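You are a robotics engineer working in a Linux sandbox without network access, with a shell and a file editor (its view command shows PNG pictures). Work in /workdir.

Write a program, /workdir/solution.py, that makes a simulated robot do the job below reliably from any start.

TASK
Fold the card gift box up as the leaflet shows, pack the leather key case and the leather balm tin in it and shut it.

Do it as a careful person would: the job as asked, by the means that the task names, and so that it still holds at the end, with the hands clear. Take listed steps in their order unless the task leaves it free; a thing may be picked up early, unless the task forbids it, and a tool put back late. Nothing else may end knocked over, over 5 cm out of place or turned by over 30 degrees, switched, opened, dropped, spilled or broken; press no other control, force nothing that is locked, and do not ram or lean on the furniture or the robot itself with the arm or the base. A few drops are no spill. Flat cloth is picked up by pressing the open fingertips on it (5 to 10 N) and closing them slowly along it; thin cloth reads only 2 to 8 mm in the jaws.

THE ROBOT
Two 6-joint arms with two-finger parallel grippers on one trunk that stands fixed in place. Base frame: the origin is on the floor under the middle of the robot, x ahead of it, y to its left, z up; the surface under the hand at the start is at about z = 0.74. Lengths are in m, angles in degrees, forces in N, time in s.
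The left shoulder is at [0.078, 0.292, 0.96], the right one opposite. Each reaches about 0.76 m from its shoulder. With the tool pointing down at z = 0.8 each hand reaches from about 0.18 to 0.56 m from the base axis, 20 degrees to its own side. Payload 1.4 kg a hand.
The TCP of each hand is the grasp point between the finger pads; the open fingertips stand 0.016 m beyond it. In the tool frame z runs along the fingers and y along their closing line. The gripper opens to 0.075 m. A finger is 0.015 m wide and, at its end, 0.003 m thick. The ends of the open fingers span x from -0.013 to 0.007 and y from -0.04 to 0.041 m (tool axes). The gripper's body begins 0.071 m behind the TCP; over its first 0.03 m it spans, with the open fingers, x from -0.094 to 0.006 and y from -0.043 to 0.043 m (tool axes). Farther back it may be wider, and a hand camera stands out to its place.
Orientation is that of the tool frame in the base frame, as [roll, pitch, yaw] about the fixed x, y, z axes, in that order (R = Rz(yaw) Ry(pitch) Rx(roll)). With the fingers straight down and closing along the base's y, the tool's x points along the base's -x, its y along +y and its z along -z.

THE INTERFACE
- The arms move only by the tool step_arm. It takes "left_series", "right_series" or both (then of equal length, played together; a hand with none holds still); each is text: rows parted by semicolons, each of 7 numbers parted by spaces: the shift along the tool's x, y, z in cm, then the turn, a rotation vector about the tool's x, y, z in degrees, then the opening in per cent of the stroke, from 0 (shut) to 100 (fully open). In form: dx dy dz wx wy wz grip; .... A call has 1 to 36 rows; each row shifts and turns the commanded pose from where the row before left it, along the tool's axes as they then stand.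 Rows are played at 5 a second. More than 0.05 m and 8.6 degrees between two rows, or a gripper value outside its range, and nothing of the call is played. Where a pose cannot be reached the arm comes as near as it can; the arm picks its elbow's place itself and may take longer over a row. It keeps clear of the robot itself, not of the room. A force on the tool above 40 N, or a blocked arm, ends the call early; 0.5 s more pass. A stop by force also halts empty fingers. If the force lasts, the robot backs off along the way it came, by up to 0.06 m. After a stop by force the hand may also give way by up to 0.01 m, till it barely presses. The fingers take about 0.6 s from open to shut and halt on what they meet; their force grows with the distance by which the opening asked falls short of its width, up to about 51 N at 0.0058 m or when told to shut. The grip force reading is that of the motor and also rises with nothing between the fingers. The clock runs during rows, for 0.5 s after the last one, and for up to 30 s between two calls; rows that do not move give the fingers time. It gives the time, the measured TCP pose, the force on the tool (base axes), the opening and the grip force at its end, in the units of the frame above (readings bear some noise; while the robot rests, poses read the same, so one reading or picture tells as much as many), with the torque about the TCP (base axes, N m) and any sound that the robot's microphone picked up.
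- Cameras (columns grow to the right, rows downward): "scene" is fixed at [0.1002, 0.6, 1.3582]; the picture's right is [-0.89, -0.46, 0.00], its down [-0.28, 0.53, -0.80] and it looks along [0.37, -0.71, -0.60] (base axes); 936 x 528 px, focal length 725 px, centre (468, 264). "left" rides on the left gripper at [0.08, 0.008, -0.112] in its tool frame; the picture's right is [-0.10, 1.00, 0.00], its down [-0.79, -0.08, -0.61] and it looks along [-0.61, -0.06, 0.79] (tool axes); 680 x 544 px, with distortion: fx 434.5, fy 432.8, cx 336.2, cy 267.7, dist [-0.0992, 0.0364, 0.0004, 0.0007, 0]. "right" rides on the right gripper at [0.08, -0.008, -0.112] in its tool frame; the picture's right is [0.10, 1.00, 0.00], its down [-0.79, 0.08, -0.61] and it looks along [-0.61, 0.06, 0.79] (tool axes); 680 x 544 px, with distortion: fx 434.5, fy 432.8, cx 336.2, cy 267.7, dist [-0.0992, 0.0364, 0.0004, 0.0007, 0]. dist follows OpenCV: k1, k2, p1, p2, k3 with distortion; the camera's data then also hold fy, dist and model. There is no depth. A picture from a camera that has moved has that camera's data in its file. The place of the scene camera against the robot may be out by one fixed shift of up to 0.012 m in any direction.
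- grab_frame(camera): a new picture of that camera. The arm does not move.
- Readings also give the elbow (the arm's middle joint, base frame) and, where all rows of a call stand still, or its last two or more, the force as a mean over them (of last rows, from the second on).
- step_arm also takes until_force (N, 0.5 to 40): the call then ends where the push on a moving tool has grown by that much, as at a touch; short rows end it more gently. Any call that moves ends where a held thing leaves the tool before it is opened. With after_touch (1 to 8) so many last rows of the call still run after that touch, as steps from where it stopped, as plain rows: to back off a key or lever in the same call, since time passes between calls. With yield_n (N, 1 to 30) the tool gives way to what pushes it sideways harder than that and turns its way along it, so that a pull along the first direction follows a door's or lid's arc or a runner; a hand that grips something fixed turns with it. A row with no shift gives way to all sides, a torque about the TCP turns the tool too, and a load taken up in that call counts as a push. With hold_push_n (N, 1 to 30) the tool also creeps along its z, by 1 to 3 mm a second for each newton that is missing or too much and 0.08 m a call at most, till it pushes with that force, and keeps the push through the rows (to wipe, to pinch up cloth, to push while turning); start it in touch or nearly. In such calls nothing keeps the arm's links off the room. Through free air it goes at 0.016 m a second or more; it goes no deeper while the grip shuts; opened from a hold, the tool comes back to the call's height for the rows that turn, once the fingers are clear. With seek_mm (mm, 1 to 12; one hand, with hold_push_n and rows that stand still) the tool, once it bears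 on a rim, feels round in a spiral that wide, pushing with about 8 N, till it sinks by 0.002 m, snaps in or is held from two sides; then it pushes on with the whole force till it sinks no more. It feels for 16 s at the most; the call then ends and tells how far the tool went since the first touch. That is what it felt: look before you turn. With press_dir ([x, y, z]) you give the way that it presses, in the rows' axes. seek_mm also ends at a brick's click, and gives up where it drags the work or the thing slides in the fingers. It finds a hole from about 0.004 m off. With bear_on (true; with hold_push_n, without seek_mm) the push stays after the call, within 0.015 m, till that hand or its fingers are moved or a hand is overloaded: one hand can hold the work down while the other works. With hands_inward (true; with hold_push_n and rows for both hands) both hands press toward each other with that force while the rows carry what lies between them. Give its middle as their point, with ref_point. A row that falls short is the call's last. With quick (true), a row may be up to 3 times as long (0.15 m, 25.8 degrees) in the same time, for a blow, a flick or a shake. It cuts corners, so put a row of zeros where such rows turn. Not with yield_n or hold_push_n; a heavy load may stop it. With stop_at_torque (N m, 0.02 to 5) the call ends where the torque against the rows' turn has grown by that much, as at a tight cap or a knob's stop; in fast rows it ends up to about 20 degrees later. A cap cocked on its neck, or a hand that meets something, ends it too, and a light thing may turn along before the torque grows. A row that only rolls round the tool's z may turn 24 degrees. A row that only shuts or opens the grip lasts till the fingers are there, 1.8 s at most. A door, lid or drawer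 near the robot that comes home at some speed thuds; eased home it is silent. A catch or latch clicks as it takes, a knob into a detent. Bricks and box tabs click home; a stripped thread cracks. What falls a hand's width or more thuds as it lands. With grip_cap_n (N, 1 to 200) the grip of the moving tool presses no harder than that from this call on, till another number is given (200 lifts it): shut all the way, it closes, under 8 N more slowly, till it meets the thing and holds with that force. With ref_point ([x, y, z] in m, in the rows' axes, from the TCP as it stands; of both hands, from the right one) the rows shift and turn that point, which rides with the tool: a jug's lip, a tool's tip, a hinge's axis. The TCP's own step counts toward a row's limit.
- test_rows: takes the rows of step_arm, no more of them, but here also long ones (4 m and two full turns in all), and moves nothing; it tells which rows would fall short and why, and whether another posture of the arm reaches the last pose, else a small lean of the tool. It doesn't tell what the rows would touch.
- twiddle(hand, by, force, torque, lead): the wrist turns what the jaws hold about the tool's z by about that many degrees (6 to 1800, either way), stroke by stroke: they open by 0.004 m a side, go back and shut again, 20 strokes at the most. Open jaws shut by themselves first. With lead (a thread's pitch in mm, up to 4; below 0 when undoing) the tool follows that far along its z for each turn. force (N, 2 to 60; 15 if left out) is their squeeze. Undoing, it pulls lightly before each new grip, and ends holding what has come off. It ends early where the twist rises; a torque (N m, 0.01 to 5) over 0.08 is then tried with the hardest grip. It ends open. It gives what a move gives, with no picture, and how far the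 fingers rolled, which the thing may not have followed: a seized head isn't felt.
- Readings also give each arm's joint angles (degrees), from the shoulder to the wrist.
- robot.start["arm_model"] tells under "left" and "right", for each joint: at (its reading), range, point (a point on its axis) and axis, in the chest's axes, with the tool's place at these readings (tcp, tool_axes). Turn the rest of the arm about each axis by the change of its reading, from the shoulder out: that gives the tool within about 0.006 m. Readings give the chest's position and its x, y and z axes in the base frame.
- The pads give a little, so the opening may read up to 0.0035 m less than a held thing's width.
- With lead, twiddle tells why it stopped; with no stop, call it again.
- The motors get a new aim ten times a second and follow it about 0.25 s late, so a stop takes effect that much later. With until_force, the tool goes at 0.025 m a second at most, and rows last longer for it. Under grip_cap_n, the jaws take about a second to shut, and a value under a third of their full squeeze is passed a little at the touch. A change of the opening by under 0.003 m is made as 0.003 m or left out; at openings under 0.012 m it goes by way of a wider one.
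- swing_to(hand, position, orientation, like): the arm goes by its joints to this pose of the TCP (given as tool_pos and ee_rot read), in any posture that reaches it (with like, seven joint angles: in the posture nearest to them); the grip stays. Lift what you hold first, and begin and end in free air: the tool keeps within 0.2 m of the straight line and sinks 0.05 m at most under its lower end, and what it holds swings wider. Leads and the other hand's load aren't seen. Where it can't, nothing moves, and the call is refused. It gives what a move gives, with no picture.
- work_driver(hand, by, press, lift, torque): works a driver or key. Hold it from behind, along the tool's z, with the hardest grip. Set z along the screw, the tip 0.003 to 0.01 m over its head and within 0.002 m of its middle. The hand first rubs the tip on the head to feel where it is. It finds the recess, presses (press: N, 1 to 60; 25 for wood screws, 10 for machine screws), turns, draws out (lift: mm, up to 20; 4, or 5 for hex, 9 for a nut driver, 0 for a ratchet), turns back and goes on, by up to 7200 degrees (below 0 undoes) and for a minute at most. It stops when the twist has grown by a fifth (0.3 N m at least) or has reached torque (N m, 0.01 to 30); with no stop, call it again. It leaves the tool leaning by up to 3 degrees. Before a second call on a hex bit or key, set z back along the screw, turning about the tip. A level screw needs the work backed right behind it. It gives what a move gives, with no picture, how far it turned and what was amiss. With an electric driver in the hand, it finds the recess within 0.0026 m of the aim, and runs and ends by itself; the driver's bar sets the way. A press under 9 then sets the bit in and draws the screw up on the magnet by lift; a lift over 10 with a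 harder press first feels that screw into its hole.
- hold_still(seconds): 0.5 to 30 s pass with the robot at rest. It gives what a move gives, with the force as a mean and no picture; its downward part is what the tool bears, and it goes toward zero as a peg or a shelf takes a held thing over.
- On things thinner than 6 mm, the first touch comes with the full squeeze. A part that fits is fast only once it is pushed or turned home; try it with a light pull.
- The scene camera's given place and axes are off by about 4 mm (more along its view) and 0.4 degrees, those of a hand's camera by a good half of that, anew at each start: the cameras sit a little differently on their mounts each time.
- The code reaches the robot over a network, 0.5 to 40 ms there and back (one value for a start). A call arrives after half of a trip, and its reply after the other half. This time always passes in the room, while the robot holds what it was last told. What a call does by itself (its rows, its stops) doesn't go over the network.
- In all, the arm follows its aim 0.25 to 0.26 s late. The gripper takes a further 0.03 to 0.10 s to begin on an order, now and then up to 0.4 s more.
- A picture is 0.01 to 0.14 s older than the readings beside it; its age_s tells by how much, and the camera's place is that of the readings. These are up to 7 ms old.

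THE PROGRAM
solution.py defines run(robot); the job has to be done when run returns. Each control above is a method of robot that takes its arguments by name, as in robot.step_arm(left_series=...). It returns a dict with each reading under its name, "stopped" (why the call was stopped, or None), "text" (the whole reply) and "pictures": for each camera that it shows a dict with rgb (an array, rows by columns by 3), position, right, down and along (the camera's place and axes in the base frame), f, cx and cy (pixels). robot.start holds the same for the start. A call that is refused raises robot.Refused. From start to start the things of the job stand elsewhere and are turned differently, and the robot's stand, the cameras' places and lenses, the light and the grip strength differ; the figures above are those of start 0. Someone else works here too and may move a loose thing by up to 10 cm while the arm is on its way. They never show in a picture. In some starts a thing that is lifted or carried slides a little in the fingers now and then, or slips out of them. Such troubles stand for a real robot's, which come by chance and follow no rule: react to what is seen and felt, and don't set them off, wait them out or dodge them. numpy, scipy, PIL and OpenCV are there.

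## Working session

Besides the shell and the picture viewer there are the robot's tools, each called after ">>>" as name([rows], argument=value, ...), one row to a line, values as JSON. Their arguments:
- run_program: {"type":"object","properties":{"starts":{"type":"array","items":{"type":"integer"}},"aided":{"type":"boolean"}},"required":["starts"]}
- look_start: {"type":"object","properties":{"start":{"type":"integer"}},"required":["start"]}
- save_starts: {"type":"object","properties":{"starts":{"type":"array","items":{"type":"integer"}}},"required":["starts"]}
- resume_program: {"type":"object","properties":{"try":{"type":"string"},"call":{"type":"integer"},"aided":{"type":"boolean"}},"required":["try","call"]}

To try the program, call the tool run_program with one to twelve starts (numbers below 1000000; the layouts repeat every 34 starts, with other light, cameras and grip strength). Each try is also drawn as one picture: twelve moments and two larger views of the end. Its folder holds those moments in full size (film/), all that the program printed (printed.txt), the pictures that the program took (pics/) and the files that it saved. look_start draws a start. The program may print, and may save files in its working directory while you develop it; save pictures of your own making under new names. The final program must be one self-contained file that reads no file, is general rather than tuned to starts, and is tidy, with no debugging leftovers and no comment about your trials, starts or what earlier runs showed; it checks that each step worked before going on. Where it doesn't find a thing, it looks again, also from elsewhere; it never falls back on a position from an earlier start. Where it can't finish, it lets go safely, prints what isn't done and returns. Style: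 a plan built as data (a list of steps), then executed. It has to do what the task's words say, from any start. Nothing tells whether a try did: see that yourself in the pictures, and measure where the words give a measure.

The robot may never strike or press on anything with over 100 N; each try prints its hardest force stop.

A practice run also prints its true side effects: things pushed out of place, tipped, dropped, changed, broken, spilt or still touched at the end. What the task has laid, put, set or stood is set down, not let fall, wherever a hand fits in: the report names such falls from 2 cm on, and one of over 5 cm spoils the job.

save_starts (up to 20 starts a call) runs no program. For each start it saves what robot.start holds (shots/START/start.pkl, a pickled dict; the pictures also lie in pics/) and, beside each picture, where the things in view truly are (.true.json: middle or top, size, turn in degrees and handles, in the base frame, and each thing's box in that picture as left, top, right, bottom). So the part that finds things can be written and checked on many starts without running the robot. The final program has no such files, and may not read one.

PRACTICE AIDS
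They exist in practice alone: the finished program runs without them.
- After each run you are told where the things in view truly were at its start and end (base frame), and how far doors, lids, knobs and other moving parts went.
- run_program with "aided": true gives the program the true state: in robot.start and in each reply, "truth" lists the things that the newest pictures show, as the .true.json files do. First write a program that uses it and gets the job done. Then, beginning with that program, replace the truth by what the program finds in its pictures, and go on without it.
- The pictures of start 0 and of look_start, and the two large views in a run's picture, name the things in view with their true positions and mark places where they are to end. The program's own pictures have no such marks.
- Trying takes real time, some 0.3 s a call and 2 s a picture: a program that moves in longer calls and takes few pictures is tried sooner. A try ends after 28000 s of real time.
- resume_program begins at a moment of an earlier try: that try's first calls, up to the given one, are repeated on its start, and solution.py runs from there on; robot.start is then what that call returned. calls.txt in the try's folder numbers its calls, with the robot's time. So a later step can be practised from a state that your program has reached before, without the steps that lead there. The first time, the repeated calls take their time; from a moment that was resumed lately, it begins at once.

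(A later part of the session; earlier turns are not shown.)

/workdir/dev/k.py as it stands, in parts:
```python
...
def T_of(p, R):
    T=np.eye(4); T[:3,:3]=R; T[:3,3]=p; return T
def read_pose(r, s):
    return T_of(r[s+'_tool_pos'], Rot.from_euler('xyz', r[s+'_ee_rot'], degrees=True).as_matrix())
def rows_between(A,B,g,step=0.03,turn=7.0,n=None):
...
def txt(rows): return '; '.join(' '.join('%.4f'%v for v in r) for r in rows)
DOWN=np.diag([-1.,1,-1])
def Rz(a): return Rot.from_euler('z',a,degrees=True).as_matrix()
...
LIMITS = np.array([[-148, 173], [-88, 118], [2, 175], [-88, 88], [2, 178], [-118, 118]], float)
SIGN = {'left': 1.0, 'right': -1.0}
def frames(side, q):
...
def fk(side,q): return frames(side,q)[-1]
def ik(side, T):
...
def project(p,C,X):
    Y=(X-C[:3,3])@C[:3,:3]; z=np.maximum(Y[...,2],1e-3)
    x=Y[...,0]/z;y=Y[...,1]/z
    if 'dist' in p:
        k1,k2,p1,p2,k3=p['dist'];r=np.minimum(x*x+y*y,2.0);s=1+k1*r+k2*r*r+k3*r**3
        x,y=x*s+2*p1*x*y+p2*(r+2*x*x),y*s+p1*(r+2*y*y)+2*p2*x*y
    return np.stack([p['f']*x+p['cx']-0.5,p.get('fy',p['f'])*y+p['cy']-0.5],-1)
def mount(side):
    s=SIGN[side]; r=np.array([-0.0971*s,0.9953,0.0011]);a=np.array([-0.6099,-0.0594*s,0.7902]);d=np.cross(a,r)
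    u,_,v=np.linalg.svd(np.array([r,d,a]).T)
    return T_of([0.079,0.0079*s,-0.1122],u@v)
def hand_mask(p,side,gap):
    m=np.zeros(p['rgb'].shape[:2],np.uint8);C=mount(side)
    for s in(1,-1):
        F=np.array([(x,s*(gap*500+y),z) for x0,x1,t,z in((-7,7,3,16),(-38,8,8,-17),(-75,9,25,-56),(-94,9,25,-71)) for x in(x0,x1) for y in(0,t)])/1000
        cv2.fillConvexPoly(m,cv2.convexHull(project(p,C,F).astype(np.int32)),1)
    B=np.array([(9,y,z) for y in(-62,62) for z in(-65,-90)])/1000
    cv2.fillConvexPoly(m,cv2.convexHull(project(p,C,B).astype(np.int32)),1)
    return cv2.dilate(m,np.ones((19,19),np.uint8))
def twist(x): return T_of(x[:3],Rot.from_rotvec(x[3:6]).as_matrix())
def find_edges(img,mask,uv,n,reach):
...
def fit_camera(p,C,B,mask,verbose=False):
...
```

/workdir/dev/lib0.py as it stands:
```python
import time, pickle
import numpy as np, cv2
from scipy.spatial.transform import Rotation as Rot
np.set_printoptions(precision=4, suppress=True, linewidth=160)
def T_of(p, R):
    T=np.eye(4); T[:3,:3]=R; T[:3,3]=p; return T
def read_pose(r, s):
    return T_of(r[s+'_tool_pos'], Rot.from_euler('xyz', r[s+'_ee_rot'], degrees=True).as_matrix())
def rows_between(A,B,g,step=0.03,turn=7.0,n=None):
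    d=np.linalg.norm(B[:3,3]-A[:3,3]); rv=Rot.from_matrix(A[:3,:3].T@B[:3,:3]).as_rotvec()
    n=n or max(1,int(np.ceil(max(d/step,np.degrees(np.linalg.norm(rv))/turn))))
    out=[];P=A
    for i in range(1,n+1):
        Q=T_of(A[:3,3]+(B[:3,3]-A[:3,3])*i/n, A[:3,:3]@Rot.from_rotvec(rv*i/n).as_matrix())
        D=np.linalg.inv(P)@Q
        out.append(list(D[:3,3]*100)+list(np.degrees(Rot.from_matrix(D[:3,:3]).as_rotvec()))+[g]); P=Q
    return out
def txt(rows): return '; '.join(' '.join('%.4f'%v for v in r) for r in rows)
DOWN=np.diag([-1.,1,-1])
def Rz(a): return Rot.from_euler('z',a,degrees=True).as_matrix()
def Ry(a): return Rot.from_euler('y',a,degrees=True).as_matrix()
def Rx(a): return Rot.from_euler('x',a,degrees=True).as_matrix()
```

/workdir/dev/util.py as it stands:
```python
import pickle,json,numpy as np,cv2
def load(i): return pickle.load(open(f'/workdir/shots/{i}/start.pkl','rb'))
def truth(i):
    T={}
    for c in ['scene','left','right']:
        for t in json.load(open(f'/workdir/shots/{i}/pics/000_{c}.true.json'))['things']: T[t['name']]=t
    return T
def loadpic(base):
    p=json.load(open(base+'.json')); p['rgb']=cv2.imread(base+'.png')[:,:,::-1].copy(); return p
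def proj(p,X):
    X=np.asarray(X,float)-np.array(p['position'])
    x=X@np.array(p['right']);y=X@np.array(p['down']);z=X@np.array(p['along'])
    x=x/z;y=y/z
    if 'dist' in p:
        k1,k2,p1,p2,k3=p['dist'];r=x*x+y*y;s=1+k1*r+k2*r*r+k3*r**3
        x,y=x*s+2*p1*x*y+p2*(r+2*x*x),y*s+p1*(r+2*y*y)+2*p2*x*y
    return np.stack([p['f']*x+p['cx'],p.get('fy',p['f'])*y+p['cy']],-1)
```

```bash
cd /workdir; cat > tmp/c5.py <<'E'
import sys; sys.path.insert(0,'dev')
from k import *
out=pickle.load(open('tmp/fit.pkl','rb'))
for st,s in ((8,'left'),(14,'right'),(14,'left')):
    L=[o for o in out[st] if o['side']==s];print(st,s)
    for o in L:
        A0=o['C0']@np.linalg.inv(mount(s));A=o['C']@np.linalg.inv(mount(s))
        q=ik(s,A0)[0]
        print(np.round(q),np.round(ik(s,A)[0]-q,1),np.round((A-A0)[:3,3]*1000,1),np.round((o['P']-A0)[:3,3]*1000,1),o['info']['n'],round(o['info']['med'],2))
E
python3 tmp/c5.py
```

```text
8 left
[ 18.  12. 119.  38.  57.  68.] [-0.6 -3.2  2.6 -1.   0.1  4.3] [-3.3  3.4  6.5] [-0.1  0.4 -0.5] 287 0.16
[37. 34. 92. 40. 66. 70.] [ 0.2 -3.1  4.5 -3.   0.5  5. ] [-5.   2.4  4. ] [-0.4  0.5 -0.3] 243 0.23
[49. 38. 85. 40. 95. 40.] [ 0.4 -2.9  4.9 -3.3  0.4  5.1] [-7.6  1.5  0.8] [0.3 0.  0. ] 218 0.13
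[ 53.  40.  70.  53. 101.  48.] [ 0.7 -3.1  5.4 -3.4  0.5  5.3] [-8.5 -0.3 -0. ] [ 0.1 -0.5  0.2] 262 0.15
[ 49.  46.  58.  77. 104.  48.] [ 0.9 -3.8  6.5 -3.9  0.2  5.5] [-9.1 -2.5 -0.7] [0.1 0.1 0.2] 192 0.12
[ 59.  36.  89.  41. 115.  22.] [ 0.7 -2.6  4.6 -2.8  0.5  5.5] [-9.8  2.5 -2. ] [-0.1 -0.5 -0. ] 292 0.16
[ 40.  19. 101.  44.  76. -15.] [-0.2 -2.9  3.7 -2.1  0.2  4.3] [-8.1  4.9  1.8] [-0.5 -0.4  0.2] 289 0.13
[ 44.  16. 109.  32.  98. -35.] [-0.5 -2.8  3.1 -1.6 -0.2  4.2] [-7.   6.7  1.8] [-0.4 -0.5  0.1] 321 0.13
[ 49.  25.  91.  53. 107. -41.] [-0.5 -2.8  3.3 -1.9 -0.2  4.4] [-6.1  6.9  1.7] [-0.4 -0.5  0. ] 256 0.19
[ 62.  36.  85.  48. 122. -28.] [ 0.3 -2.5  4.1 -2.4  0.4  5.2] [-8.4  6.  -1.7] [-0.6 -0.5 -0.3] 224 0.15
[ 63.  54.  61.  73. 123. -35.] [ 0.2 -2.9  5.2 -3.5  0.2  5.3] [-7.   5.7 -1.8] [-0.7 -0.9 -0.1] 178 0.15
[ 58.  18. 104.  45. 104. -60.] [ 0.2 -2.2  2.5 -1.3  0.3  4.6] [-6.4  6.   1.7] [-0.8 -0.9  0.1] 304 0.15
[ 31.  27.  95.  49.  67. -94.] [-0.8 -1.6  1.9 -1.3  0.2  3.6] [-1.3  8.3  1.9] [-0.7 -0.2 -0.1] 305 0.14
[  23.   11.  113.   46.   70. -109.] [-1.2 -1.9  1.5 -0.7 -0.   3.3] [-1.6  9.5  3.7] [-1.5 -0.2  0.1] 325 0.19
[  39.    5.  127.   21.   84. -106.] [-0.9 -2.2  1.3 -0.2 -0.2  3.8] [-1.3  9.3  5.3] [-1.2 -0.4 -0. ] 281 0.14
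[ 58.  51.  61.  62. 114.  92.] [ 1.  -2.4  4.8 -3.1  0.4  5.9] [-6.4 -2.8 -1. ] [-0.3  0.2  0.3] 208 0.24
14 right
[ 3. 45. 64. 80. 68. 40.] [  0.4   6.4 -11.6  10.6  -0.   -2.3] [-0.8  1.7  7.9] [-0.1 -0.5  0.2] 270 0.11
[29. 42. 79. 56. 78. 28.] [-0.8  4.5 -7.8  9.6  0.7 -3.4] [ -1.8 -12.2   2.3] [ 0.6 -0.   0.4] 172 0.11
[32. 23. 99. 43. 80. 32.] [-1.   3.9 -5.2  7.8  0.6 -3.7] [ -2.1 -14.   -4.3] [0.3 0.2 0.6] 208 0.13
[ 52.  23.  93.  51. 107.   5.] [-2.2  3.1 -3.5  6.4  0.3 -5. ] [  6.1 -22.9  -3.4] [0.  0.7 0.8] 264 0.14
[ 50.  34.  86.  72. 113. -21.] [-2.2  3.2 -5.   7.   1.1 -4.9] [ 10.5 -16.   10.2] [-0.3  1.3  0.4] 191 0.19
[ 22.  28. 103.  38.  72. -61.] [-1.5  4.2 -6.   8.3  0.4 -4.3] [  0.5 -13.5  -4.7] [0.  1.  0.3] 205 0.16
[ 14.   6. 123.  35.  60. -25.] [-0.7  3.9 -3.8  6.3  0.5 -3.6] [-4.  -8.  -5.6] [0.2 0.4 0.7] 278 0.15
[ 52.  53.  71.  61. 119. -88.] [-2.7  4.5 -8.4  8.8  0.9 -5.7] [ 17.7 -15.7   2.2] [-0.7  0.8  0.2] 156 0.11
[  45.   55.   58.   67.  104. -106.] [ -2.3   7.5 -13.7  12.    0.7  -5.2] [ 13.5 -15.5  -2.1] [-0.5  0.8  0.6] 179 0.15
[  34.   53.   59.   75.   81. -109.] [ -1.9   8.2 -14.5  12.5   1.   -4.6] [  9.  -14.6  -1.2] [-0.6  1.   0.5] 216 0.11
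[ 39.  65.  38.  75. 113.  59.] [ -1.   10.8 -19.9  15.    0.5  -3.7] [ -4.  -18.5  -3.4] [0.1 0.  0.6] 150 0.08
[ 44.  28.  85.  59. 103. 109.] [-1.4  5.7 -7.7  8.4  0.5 -4. ] [  3.2 -12.2  -8.8] [-0.6 -0.4  0.6] 292 0.13
[ 37.  30.  91.  56.  94. 102.] [-0.8  5.6 -8.4  9.1  0.6 -3.6] [ 1.1 -8.3 -3.6] [-0.2 -0.2  0.6] 181 0.08
[ 32.  32.  89.  53. 100.  99.] [-0.5  5.5 -8.3  9.   0.4 -3.3] [-1.6 -6.3 -4.9] [-0.2 -0.3  0.6] 237 0.12
[14. 33. 99. 29. 61. 67.] [ 0.2  4.3 -7.3  9.4  0.5 -2.7] [-1.1 -0.7 -5. ] [ 0.1 -0.1  0. ] 144 0.08
[ 13.  23. 125.   2.  67. 104.] [ 0.3  4.  -6.9  9.4  0.3 -2.7] [  2.    2.1 -11.3] [-0.7 -0.4 -0. ] 106 0.06
14 left
[ 24.  20. 100.  44.  69.  37.] [-0.2 -1.4  0.8  0.5 -0.4 -0.6] [-4.1  2.8  5.1] [ 0.1  0.8 -0. ] 320 0.16
[37. 23. 97. 33. 80. 54.] [ 0.  -1.3  1.1  0.1 -0.3 -0.4] [-5.   2.5  3.3] [ 0.3  0.8 -0.2] 225 0.09
[43. 23. 95. 37. 93. 48.] [ 0.1 -1.1  1.2 -0.1 -0.5 -0.2] [-5.6  1.9  1.7] [-0.2  1.  -0.1] 255 0.11
[ 57.  38.  89.  30. 109.  42.] [ 0.5 -0.9  1.8 -0.6 -0.4 -0. ] [-7.2  2.2 -1.3] [-0.1  0.8  0.2] 277 0.17
[ 37.  13. 119.  15.  87.  54.] [ 0.6 -1.6  1.4  0.  -0.1 -0.2] [-8.1  0.8  2.7] [-0.1  1.2  0.1] 269 0.12
[29. 40. 91. 38. 58. 63.] [-0.1 -1.1  1.   0.  -0.4 -0.9] [-3.4  2.2  4.2] [ 0.   1.3 -0.4] 241 0.18
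[ 32.  26. 124.   3.  58.  88.] [-0.5 -1.3  0.8  0.6 -0.6 -1.1] [-2.4  4.2  4.7] [-0.2  1.5 -0.5] 234 0.14
[ 38.  13. 120.  10.  83. 111.] [-0.4 -1.1  0.4  0.6 -0.8 -0.8] [-2.7  2.8  4.2] [-0.3  1.2 -0.6] 258 0.13
[ 45.  57.  44.  65. 100.  23.] [ 0.  -2.4  4.4 -2.2 -0.6 -0.1] [-5.3  2.4 -0.1] [0.1 0.3 0. ] 184 0.08
[44. 43. 62. 66. 81.  5.] [ 0.3 -1.8  2.9 -1.1 -0.2 -0.3] [-6.2  2.4  1. ] [0.2 0.2 0. ] 290 0.15
[33. 49. 55. 82. 68. 19.] [ 0.1 -1.9  2.7 -1.5 -0.2 -0.4] [-3.5  1.   2.5] [ 0.2  0.7 -0.4] 301 0.15
[ 40.  43.  63.  56.  83. -28.] [-0.3 -2.1  3.6 -1.5 -0.4 -0.6] [-4.5  5.8  0.1] [-0.3  0.3  0. ] 281 0.11
[ 55.  45.  60.  67. 100. -71.] [-0.3 -2.   3.4 -1.5 -0.5 -0.5] [-2.6  5.9 -0.1] [-0.9 -0.1 -0.3] 278 0.11
[ 63.  46.  75.  62. 120. -91.] [-0.3 -1.4  2.4 -1.1 -0.6 -0.5] [-1.4  5.6 -0.5] [-0.7  0.1 -0.5] 148 0.07
[  60.   61.   44.   69.  122. -109.] [ 0.  -2.4  4.4 -2.3 -0.5 -0.5] [-3.3  3.1 -0.5] [-0.9  0.  -0.4] 223 0.13
[ 24.  33.  85.  54.  58. -88.] [-0.8 -1.3  2.  -0.5 -0.4 -1.5] [-2.2  6.4  1.1] [-0.8  0.7  0.4] 352 0.12
```

```bash
cd /workdir; cat > tmp/c6.py <<'E'
import sys; sys.path.insert(0,'dev')
from k import *
out=pickle.load(open('tmp/fit.pkl','rb'))
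AX=[2,1,1,1,0,2]
def jac(s,q):
    F=frames(s,q);sg=[-SIGN[s],1,1,1,-SIGN[s],-SIGN[s]]
    W=np.array([F[j][:3,AX[j]]*sg[j] for j in range(6)]).T
    V=np.array([np.cross(W[:,j],F[6][:3,3]-F[j][:3,3]) for j in range(6)]).T
    return V,W,F
for st in out:
  for s in('left','right'):
    L=[o for o in out[st] if o['side']==s]
    ep=[];er=[];X={k:[] for k in('V','W','base','tool','links','arm')}
    for o in L:
        A0=o['C0']@np.linalg.inv(mount(s));A=o['C']@np.linalg.inv(mount(s))
        q=ik(s,A0)[0];V,W,F=jac(s,q)
        ep.append((A-A0)[:3,3]*1000);er.append(np.degrees(Rot.from_matrix(A[:3,:3]@A0[:3,:3].T).as_rotvec()))
        X['V'].append(V*17.45);X['W'].append(W);X['base'].append(np.eye(3));X['tool'].append(A0[:3,:3]);X['arm'].append(F[0][:3,:3])
        X['links'].append(np.array([F[1][:3,2],F[2][:3,2],F[3][:3,2]]).T)
    ep=np.concatenate(ep);er=np.concatenate(er);X={k:np.vstack(v) for k,v in X.items()}
    def fit(y,ks,lam=1e-3):
        A=np.hstack([X[k] for k in ks]);c=np.linalg.solve(A.T@A+lam*np.eye(A.shape[1]),A.T@y);return '%s %.2f %s'%(ks,(y-A@c).std(),c.round(1))
    print(st,s);print(' rot',fit(er,['W']));print(' rot',fit(er,['W','base']))
    for ks in(['V'],['V','base'],['V','tool'],['V','base','tool'],['V','base','tool','links']):print(' pos',fit(ep,ks,0.02))
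E
python3 tmp/c6.py
```

```text
7 left
 rot ['W'] 0.18 [-0.5  1.   1.   1.  -0.2 -4.8]
 rot ['W', 'base'] 0.15 [-0.   0.9  0.9  0.9 -1.  -4.2  0.8 -0.5  0. ]
 pos ['V'] 1.26 [-1.4  1.2 -1.   2.  -0.7 -7.1]
 pos ['V', 'base'] 0.98 [-1.   0.8 -0.4  2.4 -0.7 -6.8  5.5 -1.3 -0.2]
 pos ['V', 'tool'] 0.99 [-1.4  1.  -1.   2.  -0.8 -2.7  1.3  3.6  1.8]
 pos ['V', 'base', 'tool'] 0.72 [-1.   0.7 -0.4  2.4 -0.9 -2.5  6.1 -1.9 -2.3  1.5  3.2 -1.7]
 pos ['V', 'base', 'tool', 'links'] 0.64 [-1.1  0.7 -0.9  2.7 -0.9 -2.5  4.3 -0.  -6.2  1.5  3.2  0.6  1.1  1.2 -4.2]
7 right
 rot ['W'] 0.20 [-0.3  0.9  0.9  0.9 -0.  -1.3]
 rot ['W', 'base'] 0.18 [ 0.   0.9  0.9  0.9 -0.6 -0.9 -0.6 -0.2  0. ]
 pos ['V'] 2.35 [-0.8  1.4 -1.3  1.8  0.  -4.9]
 pos ['V', 'base'] 1.04 [ 0.5  0.1  1.1  2.2 -0.3 -3.2 17.2 -1.3  1.8]
 pos ['V', 'tool'] 1.81 [-0.9  0.2 -0.9  1.6  0.  -1.8  2.  -2.3  5.7]
 pos ['V', 'base', 'tool'] 0.79 [ 0.2  0.2  0.6  2.4 -0.3 -1.3 15.   0.2  0.8  1.4 -1.7  0.3]
 pos ['V', 'base', 'tool', 'links'] 0.59 [ 0.3  0.3 -0.1  3.  -0.1 -1.3 13.9 -1.5 -6.1  1.5 -1.7  3.   3.  -1.2 -4. ]
8 left
 rot ['W'] 0.15 [-0.3 -0.5 -0.5 -0.5  0.1  4.4]
 rot ['W', 'base'] 0.14 [-0.1 -0.5 -0.5 -0.5 -0.3  4.7  0.4 -0.3  0.1]
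 pos ['V'] 3.34 [-0.1 -0.1 -0.4  2.  -0.5  4. ]
 pos ['V', 'base'] 1.87 [ 1.5  1.1  1.  -2.8  0.   4.7  0.1 16.  12.9]
 pos ['V', 'tool'] 1.32 [-0.4  0.7  0.4 -0.3 -1.   1.   4.4 -1.3 -9.6]
 pos ['V', 'base', 'tool'] 0.69 [-0.6  1.   0.  -2.  -0.6  1.  -9.5  4.9  5.3  4.2 -1.3 -3.4]
 pos ['V', 'base', 'tool', 'links'] 0.65 [-0.5  1.  -0.5 -1.6 -0.5  1.  -9.7  6.4  0.6  4.1 -1.4 -2.3  1.4 -0.2 -2.4]
8 right
 rot ['W'] 0.20 [-0.6  0.4  0.4  0.4  0.2 -2.4]
 rot ['W', 'base'] 0.14 [-0.1  0.5  0.5  0.5 -0.7 -1.8 -0.6 -0.9 -0.1]
 pos ['V'] 1.09 [-0.6  0.   0.   0.3 -0.5 -4.9]
 pos ['V', 'base'] 0.94 [-0.7  0.9  0.3 -0.1 -0.3 -4.8 -0.1  2.   6.8]
 pos ['V', 'tool'] 0.98 [-0.6  0.1  0.   0.4 -0.6 -1.8 -0.8 -2.3 -0.9]
 pos ['V', 'base', 'tool'] 0.65 [-0.8  1.   0.6  0.5 -0.6 -1.9  3.3  4.3  4.9 -0.9 -2.4 -3.6]
 pos ['V', 'base', 'tool', 'links'] 0.54 [-0.6  1.1  0.   0.9 -0.5 -1.7  1.5  1.8  1.2 -1.  -2.2 -0.8  2.2  0.9 -3.3]
14 left
 rot ['W'] 0.16 [-0.1 -0.1 -0.1 -0.1 -0.5 -0.6]
 rot ['W', 'base'] 0.15 [-0.  -0.2 -0.2 -0.2 -0.8 -0.4  0.6  0.1  0. ]
 pos ['V'] 1.77 [-0.5 -0.7  0.8  0.6 -1.4  1.4]
 pos ['V', 'base'] 1.41 [-0.4  0.5 -0.1 -0.1 -1.   1.3 -4.7  3.3  4.5]
 pos ['V', 'tool'] 0.95 [-0.4  0.4  0.4  0.1 -1.1  0.9  2.4 -1.2 -6.2]
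 pos ['V', 'base', 'tool'] 0.76 [-0.3  0.6 -0.  -0.4 -1.   0.8 -2.5  3.3  1.8  2.5 -1.  -3.9]
 pos ['V', 'base', 'tool', 'links'] 0.72 [-0.1  0.7 -0.3 -0.1 -0.8  0.9 -2.8  5.3 -0.4  2.5 -1.1 -2.5  2.3  0.3 -1.3]
14 right
 rot ['W'] 0.18 [-0.3  2.1  2.1  2.1  0.3 -3. ]
 rot ['W', 'base'] 0.17 [-0.   2.1  2.1  2.1 -0.2 -2.8 -0.4 -0.4 -0. ]
 pos ['V'] 5.15 [-1.   1.4 -2.   3.5  1.  -2.7]
 pos ['V', 'base'] 3.02 [-0.6 -0.1  0.7  6.3 -0.5 -3.  24.6  7.3  1.2]
 pos ['V', 'tool'] 3.10 [-1.3  0.6 -2.6  4.2  0.6 -1.4  6.4 -1.9  8.7]
 pos ['V', 'base', 'tool'] 1.00 [-0.8  0.7 -0.4  6.6 -0.5 -1.1 23.2  6.9 -0.4  5.5 -1.4 -2.9]
 pos ['V', 'base', 'tool', 'links'] 0.76 [ -0.7   1.   -1.5   7.   -0.3  -0.9  21.7   5.4 -10.3   5.5  -1.2  -0.7  -0.5  -1.4  -8.7]
```

```bash
cd /workdir; cat > tmp/t.py <<'E'
import sys; sys.path.insert(0,'dev')
from k import *
rows=[]
for s in('left','right'):
  row=[]
  for st in (7,8,14):
    D=pickle.load(open(f'runs/004_start{st}/cal.pkl','rb'))
    L=[l['pic'] for l in D['log'] if l['side']==s]
    im=np.percentile(np.array([p['rgb'][170:290,190:490,::-1] for p in L]),80,axis=0).astype(np.uint8)
    im=(255*(im/255.)**0.6).astype(np.uint8)
    big=cv2.resize(im,None,fx=4,fy=4,interpolation=cv2.INTER_CUBIC)
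    for sg in(1,-1):
        for x,y,z in((6,37.5,16),(6,40,16),(-6,37.5,16),(6,37.5,0),(6,41,0)):
            u=project(L[0],mount(s),np.array([x,sg*y,z])/1000); cv2.circle(big,tuple(np.round((u-[190,170]+0.5)*4).astype(int)),3,(0,0,255),-1)
    row.append(np.hstack([big[:,:300],big[:,-300:]])); print(L[0]['f'],L[0]['cx'],L[0]['cy'],D['log'][0]['reply'][s+'_finger_gap'])
  rows.append(np.hstack(row))
cv2.imwrite('tmp/a.png',np.vstack(rows))
E
python3 tmp/t.py
```

```text
434.5 336.2 267.7 0.075
434.5 336.2 267.7 0.075
434.5 336.2 267.7 0.075
434.5 336.2 267.7 0.075
434.5 336.2 267.7 0.075
434.5 336.2 267.7 0.075
```

View /workdir/tmp/a.png

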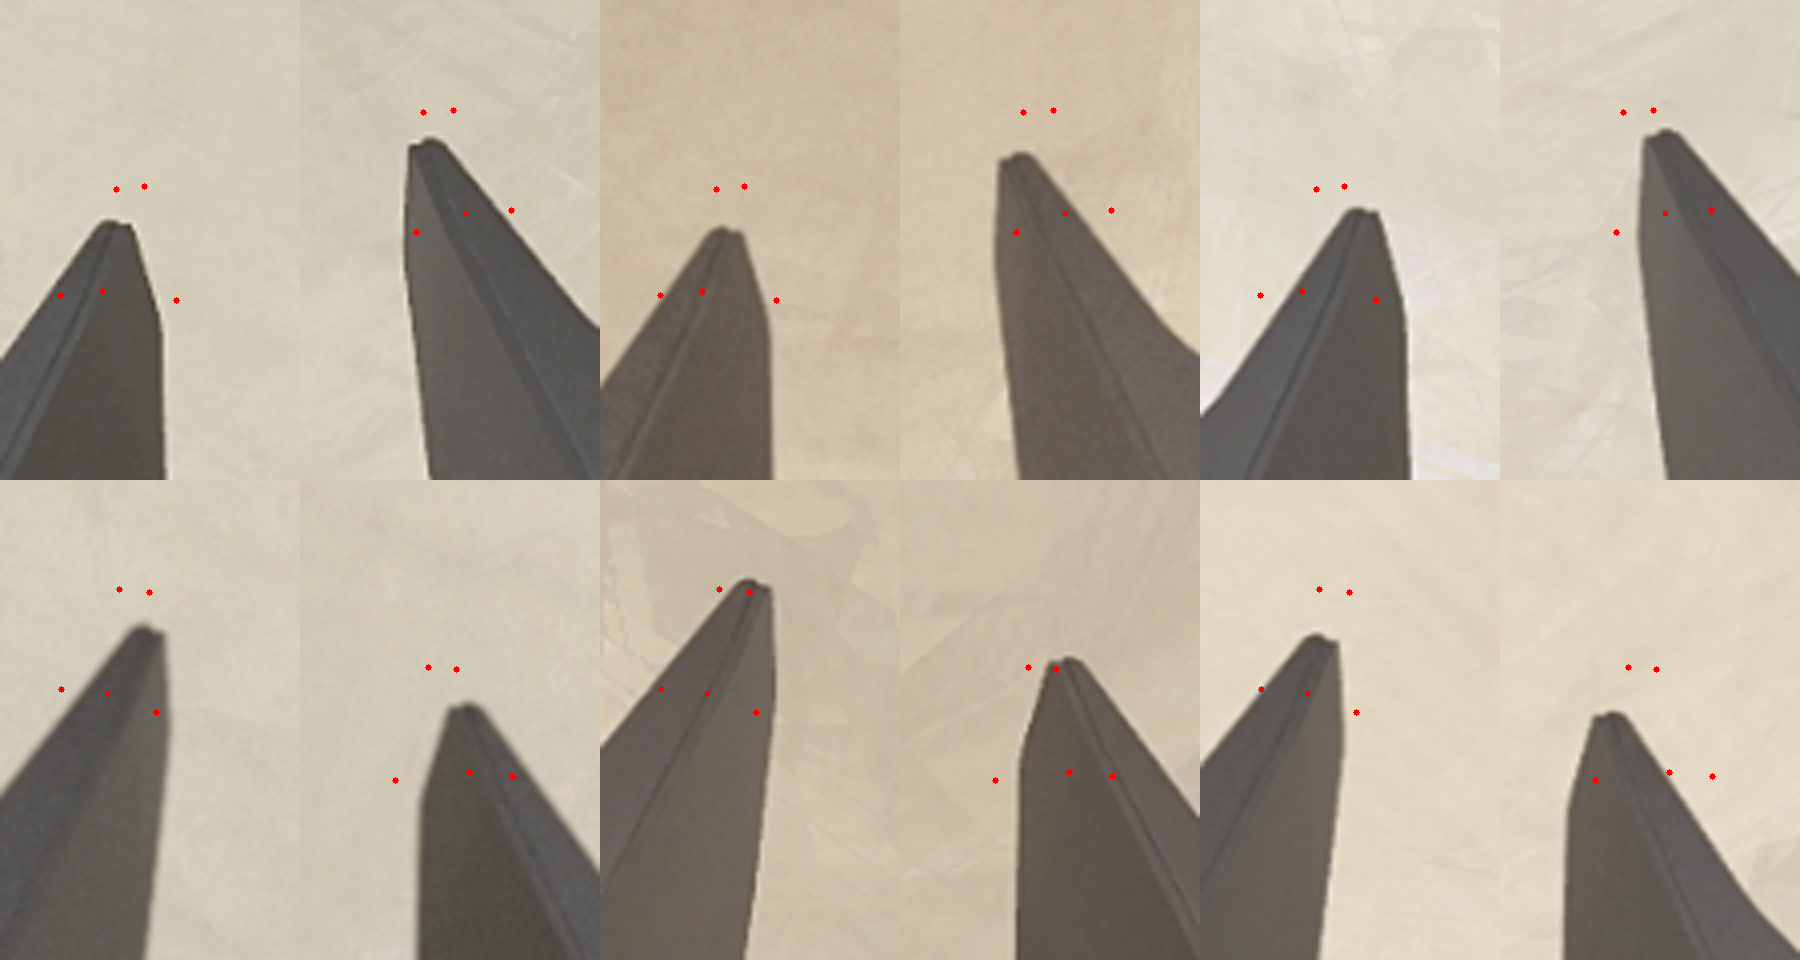

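```bash
cd /workdir; cat > dev/vis1.py <<'E'
FINGER_EDGES=np.array([[(5.0,2.9,12.5),(5.5,6.0,-12.0)],[(4.0,0.6,15.0),(4.0,2.0,15.0)],[(2.0,0,15),(-5.0,0,15)],[(-9,0,12),(-27,0,-7)]])/1000
def fit_fingers(p,side,gap,edges=None):
    edges=FINGER_EDGES if edges is None else edges
    g=np.log(cv2.GaussianBlur(p['rgb'][...,0].astype(np.float32),(0,0),0.8)+25)*-0.7
    P=[];Tn=[];mid=[];I=[]
    for s in(1,-1):
        for k,((a,b),n) in enumerate(zip(edges,(14,8,6,14))):
            for u in np.linspace(0,1,n):
                P.append((a+(b-a)*u+[0,gap/2,0])*[1,s,1]);Tn.append((b-a)*[1,s,1]);mid.append([0,s*(gap/2+0.001),0.0]);I.append(k)
    P,Tn,mid,I=map(np.array,(P,Tn,mid,I))
    C=mount(side);none=np.zeros(g.shape,np.uint8)
    for reach in(28,16,8,4,3):
        uv=project(p,C,P);t=project(p,C,P+Tn*0.01)-uv;n=np.c_[t[:,1],-t[:,0]];n/=np.linalg.norm(n,axis=1)[:,None]
        n*=np.sign(((uv-project(p,C,mid))*n).sum(1))[:,None]
        off,ok=find_edges(g,none,uv,n,reach)
        if ok.sum()<20: return None,None
        J=np.stack([((project(p,C,P-e*1e-5)-uv)*n).sum(1)/1e-5 for e in np.eye(3)],1)[ok];r=off[ok];x=np.zeros(3)
        for k in range(6):
            w=1/(1+((r-J@x)/(reach*(0.6 if k<2 else 0.2)))**2)
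            x=np.linalg.solve(J.T@(J*w[:,None])+np.eye(3)*(reach*20)**2,J.T@(w*r))
        C=T_of(C[:3,3]+x,C[:3,:3])
    res=r-J@x
    return C[:3,3]-mount(side)[:3,3],dict(n=ok.sum(),med=np.median(np.abs(res)),res=res,I=I[ok],P=P[ok],uv=uv[ok])
E
cat dev/lib0.py dev/kin.py dev/vis0.py dev/vis1.py > dev/k.py; cat > tmp/t2.py <<'E'
import sys; sys.path.insert(0,'dev')
from k import *
from util import load
from scipy.optimize import least_squares
pics=[]
for st in (7,8,14):
    D=pickle.load(open(f'runs/004_start{st}/cal.pkl','rb'))
    for s in SIGN:
        L=[l['pic'] for l in D['log'] if l['side']==s]
        p=dict(L[0]);p['rgb']=np.percentile(np.array([p['rgb'] for p in L]),80,axis=0).astype(np.uint8);pics.append((p,s))
E=FINGER_EDGES.copy()
free=[(0,0,1),(0,1,1),(2,0,1),(2,1,1),(3,0,0),(3,1,0)]
for it in range(4):
    R=[fit_fingers(p,s,0.075,E) for p,s in pics]
    for k,e,a in free:
        pts=[];
        for (p,s),(d,i) in zip(pics,R):
            m=i['I']==k;u=(i['P'][m][:,2 if k!=2 else 0]-E[k,0,2 if k!=2 else 0])/(E[k,1,2 if k!=2 else 0]-E[k,0,2 if k!=2 else 0]);pts+=list(zip(u,i['res'][m]))
        u,r=np.array(pts).T;c=np.polyfit(u,r,1);v=np.polyval(c,e)
        E[k,e,a]+={0:1/2900,2:-1/2900,3:-1/900}[k]*v*0.7
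    print(np.round([i['med'] for d,i in R],2))
print(E*1000);print(np.array([d for d,i in R])*1000)
out=[]
for st in range(34):
    S=load(st)
    for s in SIGN:
        d,i=fit_fingers(S['pictures'][s],s,0.075,E)
        if d is not None and i['n']>55 and i['med']<0.3: out.append(d*1000*[1,SIGN[s],1])
        if st in(7,8,14):print(st,s,None if d is None else (d*1000,i['n'],i['med']))
out=np.array(out);print(len(out),out.mean(0),out.std(0))
E
python3 tmp/t2.py
```

```text
[0.39 0.37 0.29 0.31 0.28 0.26]
[0.37 0.22 0.21 0.17 0.21 0.16]
[0.32 0.17 0.18 0.15 0.21 0.16]
[0.31 0.14 0.17 0.12 0.22 0.17]
[[[  5.       2.3444  12.5   ]
  [  5.5      6.3253 -12.    ]]

 [[  4.       0.6     15.    ]
  [  4.       2.      15.    ]]

 [[  2.      -0.0152  15.    ]
  [ -5.      -0.0102  15.    ]]

 [[ -9.8016   0.      12.    ]
  [-24.9212   0.      -7.    ]]]
[[ 0.1561  1.2006  0.7195]
 [-0.1031 -1.767   2.0703]
 [ 2.6139  1.5299 -1.686 ]
 [-2.7037 -1.7829 -1.3862]
 [ 0.8491 -2.2371 -1.6592]
 [ 3.3918  1.5281 -1.8875]]
7 left (array([0.1436, 1.2567, 0.2947]), np.int64(66), np.float64(0.24290983373428937))
7 right (array([-0.0888, -1.779 ,  2.0326]), np.int64(82), np.float64(0.18537994826482923))
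8 left (array([ 2.6766,  1.6079, -1.891 ]), np.int64(63), np.float64(0.17546604677133174))
8 right (array([ 3.8892, -1.8656,  6.6921]), np.int64(58), np.float64(0.7987260351377004))
14 left (array([ 0.8311, -2.2452, -1.9721]), np.int64(80), np.float64(0.2002844655225583))
14 right (array([ 3.3704,  1.5304, -1.8732]), np.int64(84), np.float64(0.17556601443105213))
55 [-0.7242  0.1511  0.2099] [1.9304 1.6007 2.2608]
```

```bash
cd /workdir; sed -i 's/^FINGER_EDGES=.*/FINGER_EDGES=np.array([[(5.7,2.3,12.3),(6.2,6.35,-12.2)],[(4.7,0.6,14.8),(4.7,2.0,14.8)],[(2.7,0,14.8),(-4.3,0,14.8)],[(-9.2,0,11.8),(-24.1,0,-7.2)]])\/1000/' dev/vis1.py; cat dev/lib0.py dev/kin.py dev/vis0.py dev/vis1.py > dev/k.py; cat > tmp/c4.py <<'E'
import sys; sys.path.insert(0,'dev')
from k import *
from scipy.optimize import least_squares
out=pickle.load(open('tmp/fit.pkl','rb'))
def log6(T): return np.r_[T[:3,3],Rot.from_matrix(T[:3,:3]).as_rotvec()]
AX=[2,1,1,1,0,2]
def torque(s,q):
    F=frames(s,q)
    com=[(1,F[1]@[0,0,0.132,1],1.2),(2,F[2]@[-0.05,0,0.12,1],1.0),(3,F[3]@[0,0,0.06,1],0.45),(4,F[4]@[0,0,0.02,1],0.4),(5,F[5]@[0,0,0.08,1],0.6)]
    sg=[-SIGN[s],1,1,1,-SIGN[s],-SIGN[s]]
    return np.array([sum(np.cross(c[:3]-F[j][:3,3],[0,0,-9.81*m])@F[j][:3,AX[j]]*sg[j] for k,c,m in com if k>=j) for j in range(6)])
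groups=[(st,s) for st in out for s in('left','right')]
data=[];fing=[]
for gi,(st,s) in enumerate(groups):
    D=pickle.load(open(f'runs/004_start{st}/cal.pkl','rb'))
    L=[l['pic'] for l in D['log'] if l['side']==s]
    p=dict(L[0]);p['rgb']=np.percentile(np.array([p['rgb'] for p in L]),80,axis=0).astype(np.uint8);fing.append(fit_fingers(p,s,0.075)[0])
    L=[o for o in out[st] if o['side']==s];prev=None
    for o in L:
        q=ik(s,o['P'])[0]
        d=np.zeros(6) if prev is None else np.clip((q-prev)/1.0,-1,1);prev=q
        data.append((gi,list(out).index(st),s,q,torque(s,q),d,o))
N=15;G=N*6
def run(useT,useD,sM):
    def res(x,full=False):
        R=[];E=[]
        for gi,si,s,q,t,d,o in data:
            g=x[gi*N:gi*N+N];b=x[G+si*3:G+3+si*3];k=x[G+9:G+15];bl=x[G+15:G+21]
            A=fk(s,q+g[:6]+useT*k*t+useD*bl*d);A[:3,3]+=g[12:15]*1e-3
            M=T_of(fing[gi]+g[6:9]*1e-3,np.eye(3))@mount(s)@twist(np.r_[0,0,0,g[9:12]*.01745])
            Bn=T_of(o['B'][:3,3]+[b[0]*1e-3,b[1]*1e-3,0],Rz(b[2])@o['B'][:3,:3])
            At=Bn@np.linalg.inv(o['B'])@o['C']@np.linalg.inv(M)
            R+=list((At[:3,3]-A[:3,3])*1000/0.7)+list(np.degrees(log6(np.linalg.inv(A)@At)[3:])/0.15)
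            if full:E.append(np.r_[(At[:3,3]-A[:3,3])*1000,np.degrees(log6(np.linalg.inv(A)@At)[3:])])
        if full: return np.array(E)
        pri=np.r_[np.tile([1,1,1,3,1,3]+[sM]*3+[.25]*3+[15]*3,6),[0.3]*9,[3]*12]
        return np.r_[R,x/pri]
    x=least_squares(res,np.zeros(G+21),max_nfev=6).x
    E=res(x,True);print(useT,useD,'rms',E.std(0).round(2),'k',x[G+9:G+15].round(3),'bl',x[G+15:].round(3))
    return x,E
run(0,0,.3);run(1,0,.3);x,E=run(1,1,.3)
print(x[:G].reshape(6,N).round(1));print(x[G:G+9])
x,E=run(1,1,3)
print(x[:G].reshape(6,N).round(1));print(x[G:G+9])
E
python3 tmp/c4.py
```

```text
0 0 rms [1.06 1.06 0.99 0.18 0.17 0.17] k [0. 0. 0. 0. 0. 0.] bl [0. 0. 0. 0. 0. 0.]
1 0 rms [0.88 0.99 0.93 0.16 0.14 0.15] k [-0.     0.053  0.046  0.74  -0.064  0.   ] bl [0. 0. 0. 0. 0. 0.]
1 1 rms [0.74 0.75 0.92 0.15 0.13 0.1 ] k [-0.     0.051  0.038  0.698 -0.009  0.   ] bl [-0.139 -0.02  -0.009 -0.028 -0.038 -0.039]
[[-0.6  0.6 -1.2  2.7 -0.2 -4.8  0.5  0.1 -0.1  0.3 -0.   0.2  3.8  0.1  0.2]
 [-0.3  0.2 -0.7  2.7  0.1 -1.4  1.1 -0.1  0.2  0.1  0.1  0.1  6.8  1.3 -0.4]
 [-0.1 -0.1 -0.3 -1.7  0.2  4.6  1.1 -0.1 -0.5  0.  -0.   0.  -6.9  5.3  1. ]
 [-0.5  0.1 -0.2  0.5  0.2 -2.2  1.1 -0.1  0.1  0.1  0.2  0.   0.7  1.8  0.9]
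 [ 0.2 -0.3 -0.2 -0.6 -0.5 -0.6  0.8 -0.1 -0.4  0.1 -0.1  0.2 -2.   4.3  0.5]
 [-1.1  0.8 -1.5  6.1  0.5 -3.3  1.6 -0.1  0.8  0.2  0.1 -0.1 14.8  5.6 -0.7]]
[-1.0056 -0.1358 -0.0609  0.5898 -0.6752 -0.03   -1.2085 -0.9356 -0.4677]
1 1 rms [0.65 0.67 0.91 0.14 0.13 0.11] k [ 0.     0.045  0.012  0.719 -0.03   0.   ] bl [-0.146 -0.018 -0.007 -0.023 -0.04  -0.043]
[[-0.6  0.7 -1.1  2.7 -0.2 -4.7  0.8  0.3 -0.6  0.2 -0.1  0.3  3.9 -0.  -0. ]
 [-0.4  0.3 -0.8  2.8  0.1 -1.4  1.6 -0.3  0.5  0.   0.2  0.1  6.7  1.3 -0.4]
 [-0.1 -0.  -0.1 -1.8  0.2  4.2  1.9 -0.6 -1.8  0.   0.1 -0.1 -6.8  4.8  0.6]
 [-0.5  0.2 -0.2  0.5  0.2 -2.2  1.7 -0.1  0.2  0.   0.2  0.   0.4  1.9  1.2]
 [ 0.2 -0.2 -0.1 -0.7 -0.5 -0.7  1.4 -0.4 -1.6  0.1 -0.   0.1 -1.7  4.3  0.2]
 [-1.1  0.9 -1.6  6.3  0.4 -3.2  2.3 -0.4  2.2  0.1  0.1 -0.1 14.7  5.3  0.1]]
[-0.9198 -0.1111 -0.0435  0.5506 -0.5695 -0.0756 -1.1194 -0.8176 -0.465 ]
```

```bash
cd /workdir; cat > dev/rt0.py <<'E'
from scipy.optimize import least_squares
SAG=np.array([0,0.048,0.025,0.71,0,0]); SLACK=np.array([-0.14,-0.02,-0.01,-0.025,-0.04,-0.04])
def gravity_torque(side,q):
    F=frames(side,q)
    com=[(1,F[1]@[0,0,0.132,1],1.2),(2,F[2]@[-0.05,0,0.12,1],1.0),(3,F[3]@[0,0,0.06,1],0.45),(4,F[4]@[0,0,0.02,1],0.4),(5,F[5]@[0,0,0.08,1],0.6)]
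    out=F[0][:3,0]
    return np.array([sum(9.81*m*(c[:3]-F[j][:3,3])@out for k,c,m in com if k>=j) if j in(1,2,3) else 0 for j in range(6)])
def shift(v): return T_of(v,np.eye(3))
def log6(T): return np.r_[T[:3,3],Rot.from_matrix(T[:3,:3]).as_rotvec()]
inv=np.linalg.inv
PRIOR=np.array([1,1,1,4,1,4, .5,.5,.5, .25,.25,.25, 15,15,4])
class Arm:
    def __init__(self,side,reply):
        self.side=side; self.cmd=read_pose(reply,side); self.read=self.cmd; self.grip=100.; self.cal=np.zeros(15); self.lens=np.zeros(3)
        self.q=ik(side,self.read)[0]; self.way=np.zeros(6); self.views=[]
    def note(self,reply):
        self.read=read_pose(reply,self.side); q=ik(self.side,self.read)[0]
        self.way=np.clip(self.way+(q-self.q)/0.3,-1,1); self.q=q
        self.force=np.array(reply.get(self.side+'_mean force',reply[self.side+'_ft_force'])); self.gap=reply[self.side+'_finger_gap']
    def actual(self,q=None,way=None,cal=None,sag=None):
        if q is None: q,way=self.q,self.way
        cal=self.cal if cal is None else cal
        sag=SAG*gravity_torque(self.side,q) if sag is None else sag
        return shift(cal[12:]*1e-3)@fk(self.side,q+cal[:6]+sag+(0 if way is None else SLACK*way))@shift(cal[6:9]*1e-3+[0.0016,0,0])
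    def camera(self,cal=None):
        cal=self.cal if cal is None else cal
        return shift(self.lens)@mount(self.side)@twist(np.r_[0,0,0,np.radians(cal[9:12])])
    def joints_for(self,T):
        q,spare=ik(self.side,shift(-self.cal[12:]*1e-3)@T@shift(-self.cal[6:9]*1e-3-[0.0016,0,0]))
        q=q-self.cal[:6]-SAG*gravity_torque(self.side,q)
        return q,min(spare,(q-LIMITS[:,0]).min(),(LIMITS[:,1]-q).min())
    def aim(self): return self.actual(ik(self.side,self.cmd)[0])
def calibrate(arms,B0):
    def res(x):
        R=[];B=T_of(B0[:3,3]+[x[30]*1e-3,x[31]*1e-3,0],Rz(x[32])@B0[:3,:3])
        for i,a in enumerate(arms):
            c=x[15*i:15*i+15];M=inv(a.camera(c))
            for v in a.views:
                e=log6(inv(a.actual(v['q'],v['way'],c,v['sag']))@B@v['cam']@M)
                R+=list(e[:3]/0.0007)+list(np.degrees(e[3:])/0.15)
        return np.r_[R,x/np.r_[PRIOR,PRIOR,15,15,3]]
    s=least_squares(res,np.zeros(33),max_nfev=6,loss='soft_l1',f_scale=2.0);x=s.x
    for i,a in enumerate(arms): a.cal=x[15*i:15*i+15]
    return T_of(B0[:3,3]+[x[30]*1e-3,x[31]*1e-3,0],Rz(x[32])@B0[:3,:3]),np.sqrt(np.mean(s.fun[:-33]**2))
def blend(A,B,u):
    return T_of(A[:3,3]+(B[:3,3]-A[:3,3])*u,A[:3,:3]@Rot.from_rotvec(Rot.from_matrix(A[:3,:3].T@B[:3,:3]).as_rotvec()*u).as_matrix())
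def apart(A,B):
    e=log6(inv(A)@B);return np.linalg.norm(e[:3]),np.degrees(np.linalg.norm(e[3:]))
class Rig:
    def __init__(self,robot):
        self.robot=robot;self.arms={s:Arm(s,robot.start) for s in SIGN};self.calls=0;self.note(robot.start)
    def note(self,r):
        self.reply=r
        for a in self.arms.values(): a.note(r)
        if 'truth' in r: self.truth={t['name'].replace('card gift box ',''):t for t in r['truth']}
    def play(self,paths,**opt):
        n=max(len(p) for p in paths.values());P={}
        for s,p in paths.items():
            a=self.arms[s];P[s]=[(a.cmd,a.grip)]
            for T,g in p:
                q,spare=a.joints_for(T)
                if spare<0: log('UNREACH',s,spare,q)
                P[s].append((fk(s,q),P[s][-1][1] if g is None else g))
            P[s]+=[P[s][-1]]*(n-len(p))
        rows={s:[] for s in P}
        for i in range(n):
            m=max(int(np.ceil(max(d/0.045,t/8.2,1e-9))) for d,t in(apart(P[s][i][0],P[s][i+1][0]) for s in P))
            for s in P: rows[s]+=rows_between(P[s][i][0],P[s][i+1][0],P[s][i+1][1],n=m)
        total=len(next(iter(rows.values())));k=int(np.ceil(total/36));cut=np.linspace(0,total,k+1).astype(int)
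        for i,j in zip(cut,cut[1:]):
            r=self.robot.step_arm(**{s+'_series':txt(rows[s][i:j]) for s in rows},**opt);self.calls+=1;self.note(r)
            if r['stopped']: break
        for s in P:
            a=self.arms[s];a.cmd,a.grip=P[s][-1]
            if r['stopped'] or 'hold_push_n' in opt: a.cmd=a.read
        if r['stopped']: log('STOP',r['stopped'])
        return r
    def line(self,s,T,grip=None,step=0.03,turn=7.0,start=None):
        A=self.arms[s].aim() if start is None else start;d,t=apart(A,T);n=int(np.ceil(max(d/step,t/turn,1e-9)))
        return [(blend(A,T,(i+1)/n),grip) for i in range(n)]
    def sweep(self,s,T,grip=None,start=None):
        a=self.arms[s];A=a.aim() if start is None else start;q0=a.joints_for(A)[0];q1=a.joints_for(T)[0]
        n=int(np.ceil(max(np.abs(q1-q0).max()/6.5,apart(A,T)[0]/0.035,apart(A,T)[1]/7,1)))
        return [(a.actual(q0+(q1-q0)*(i+1)/n),grip) for i in range(n-1)]+[(T,grip)]
    def look(self,cam):
        r=self.robot.grab_frame(camera=cam);self.calls+=1
        if 'truth' in r: self.truth={t['name'].replace('card gift box ',''):t for t in r['truth']}
        return r['pictures'][cam]
    def survey(self,s,B):
        a=self.arms[s];p=self.look(s)
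        C,info=fit_camera(p,a.actual()@a.camera(),B,hand_mask(p,s,a.gap))
        return p,C,info
LOG=open('log.txt','w')
def log(*a): print(*a,file=LOG,flush=True)
PARK={s:T_of([0.2,0.5*SIGN[s],0.95],Rz(50*SIGN[s])@DOWN) for s in SIGN}
def tool(tip,z,x=None,y=None,at=(0,0,0.015)):
    z=np.array(z,float);z/=np.linalg.norm(z)
    if x is None: x=np.cross(y,z)
    x=np.array(x,float);x-=z*(x@z);x/=np.linalg.norm(x)
    R=np.array([x,np.cross(z,x),z]).T
    return T_of(np.array(tip)-R@at,R)
def cal_poses(s,c,n=8):
    rng=np.random.default_rng(1);P=[]
    pts=np.array([[0,0.04,.016],[0,-.04,.016],[-.094,.06,-.071],[-.094,-.06,-.071],[.095,0,-.1]])
    while len(P)<40:
        q=np.array([rng.uniform(0,70),rng.uniform(0,70),rng.uniform(30,130),rng.uniform(0,85),rng.uniform(55,125),rng.uniform(-110,110)])
        T=fk(s,q); W=pts@T[:3,:3].T+T[:3,3]
        if T[2,2]>-0.65 or W[:,2].min()<0.79 or W[:,2].min()>0.86 or W[:,0].max()>c[0]+0.13 or W[:,0].min()<0.2 or ik(s,T)[1]<5: continue
        o=(T@mount(s))[:3,3]; d=T[:3,:3]@np.array([-0.4,0,0.92])
        if d[2]>-0.55 or np.linalg.norm((o+d*(0.74-o[2])/d[2]-c)[:2])>0.09: continue
        P.append(q)
    P=np.array(P);Z=P/P.std(0);pick=[int(np.argmin(P[:,5]))]
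    while len(pick)<n: pick.append(int(np.argmax(np.min([np.linalg.norm(Z-Z[k],axis=1) for k in pick],0))))
    return sorted(P[pick],key=lambda q:q[5])
def do_calibration(rig):
    b=rig.truth['card gift box'];B=T_of([*b['centre'][:2],0.7415],Rz(b['yaw']))
    rig.play({s:rig.sweep(s,PARK[s]) for s in SIGN})
    for s,a in rig.arms.items():
        pics=[]
        for q in cal_poses(s,B[:3,3]):
            T=a.actual(q);rig.play({s:rig.sweep(s,T)+[(T,None)]})
            p,C,info=rig.survey(s,B);pics.append(p['rgb'])
            if info['med']<0.6: a.views.append(dict(q=a.q,way=a.way,sag=SAG*gravity_torque(s,a.q),cam=inv(B)@C))
            log(s,info['n'],round(info['med'],2))
        p=dict(p,rgb=np.percentile(np.array(pics),85,axis=0).astype(np.uint8));a.lens,i=fit_fingers(p,s,a.gap);log('lens',a.lens,i['n'],i['med'])
        rig.play({s:rig.sweep(s,PARK[s])})
    rig.B,e=calibrate(list(rig.arms.values()),B);log('cal',e,[a.cal.round(1) for a in rig.arms.values()],log6(inv(B)@rig.B))
def save(rig,name='state'):
    pickle.dump(dict(arms={s:a.__dict__ for s,a in rig.arms.items()},rest={k:v for k,v in rig.__dict__.items() if k not in('robot','arms','reply')}),open(f'{name}_{rig.calls}.pkl','wb'));log('SAVED',name,rig.calls)
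def restore(rig,path):
    d=pickle.load(open(path,'rb'))
    for s in d['arms']: rig.arms[s].__dict__.update(d['arms'][s])
    rig.__dict__.update(d['rest'])
def angles(rig): return ' '.join('%s=%.0f'%(''.join(w[0] for w in k.split()) if ' ' in k else k,t['now']) for k,t in sorted(rig.truth.items()) if abs(t.get('now',0))>0.7)
def report(rig,tag,s):
    a=rig.arms[s];tip=(inv(rig.B)@a.actual()@[0,0,0.015,1])[:3]*1000;aim=(inv(rig.B)@a.aim()@[0,0,0.015,1])[:3]*1000
    b=rig.truth.get('card gift box',{})
    log(tag,s,'tip',tip.round(1),'aim',aim.round(1),'F',(rig.B[:3,:3].T@a.force).round(1),'gap',a.gap,'|',angles(rig),b.get('centre'),b.get('yaw'),b.get('tilt'),rig.reply.get('sound',''))
E
cat > dev/e3.py <<'E'
def run(robot):
    import os
    log(os.getcwd(),os.path.exists('/workdir/dev/k.py'))
    rig=Rig(robot);do_calibration(rig);save(rig);B=rig.B
    W=lambda x,y,z:(B@[x/1000,y/1000,z/1000,1])[:3]
    D=lambda x,y,z:B[:3,:3]@[x,y,z]
    T=tool(W(0,30,30),D(0,0.4,-1),x=D(1,0,0))
    rig.play({'left':rig.sweep('left',shift([0,0,0.05])@T,0)});rig.play({'left':rig.line('left',T)});report(rig,'hover','left')
    for z in(10,6,4,2,0,-2,-4,-6,-8,-8):
        T=tool(W(0,30,z),D(0,0.4,-1),x=D(1,0,0));rig.play({'left':[(T,0)]*3});report(rig,z,'left')
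    log(rig.reply['text'])
    save(rig)
    T=tool(W(0,300,30),D(0,-1,-1),y=D(0,1,-1))
    log(rig.arms['right'].joints_for(T),rig.arms['right'].joints_for(T@T_of([0,0,0],Rz(180))))
    rig.look('scene')
E
cat dev/lib0.py dev/kin.py dev/vis0.py dev/vis1.py dev/rt0.py dev/e3.py > solution.py
```

```text
(no output)
```

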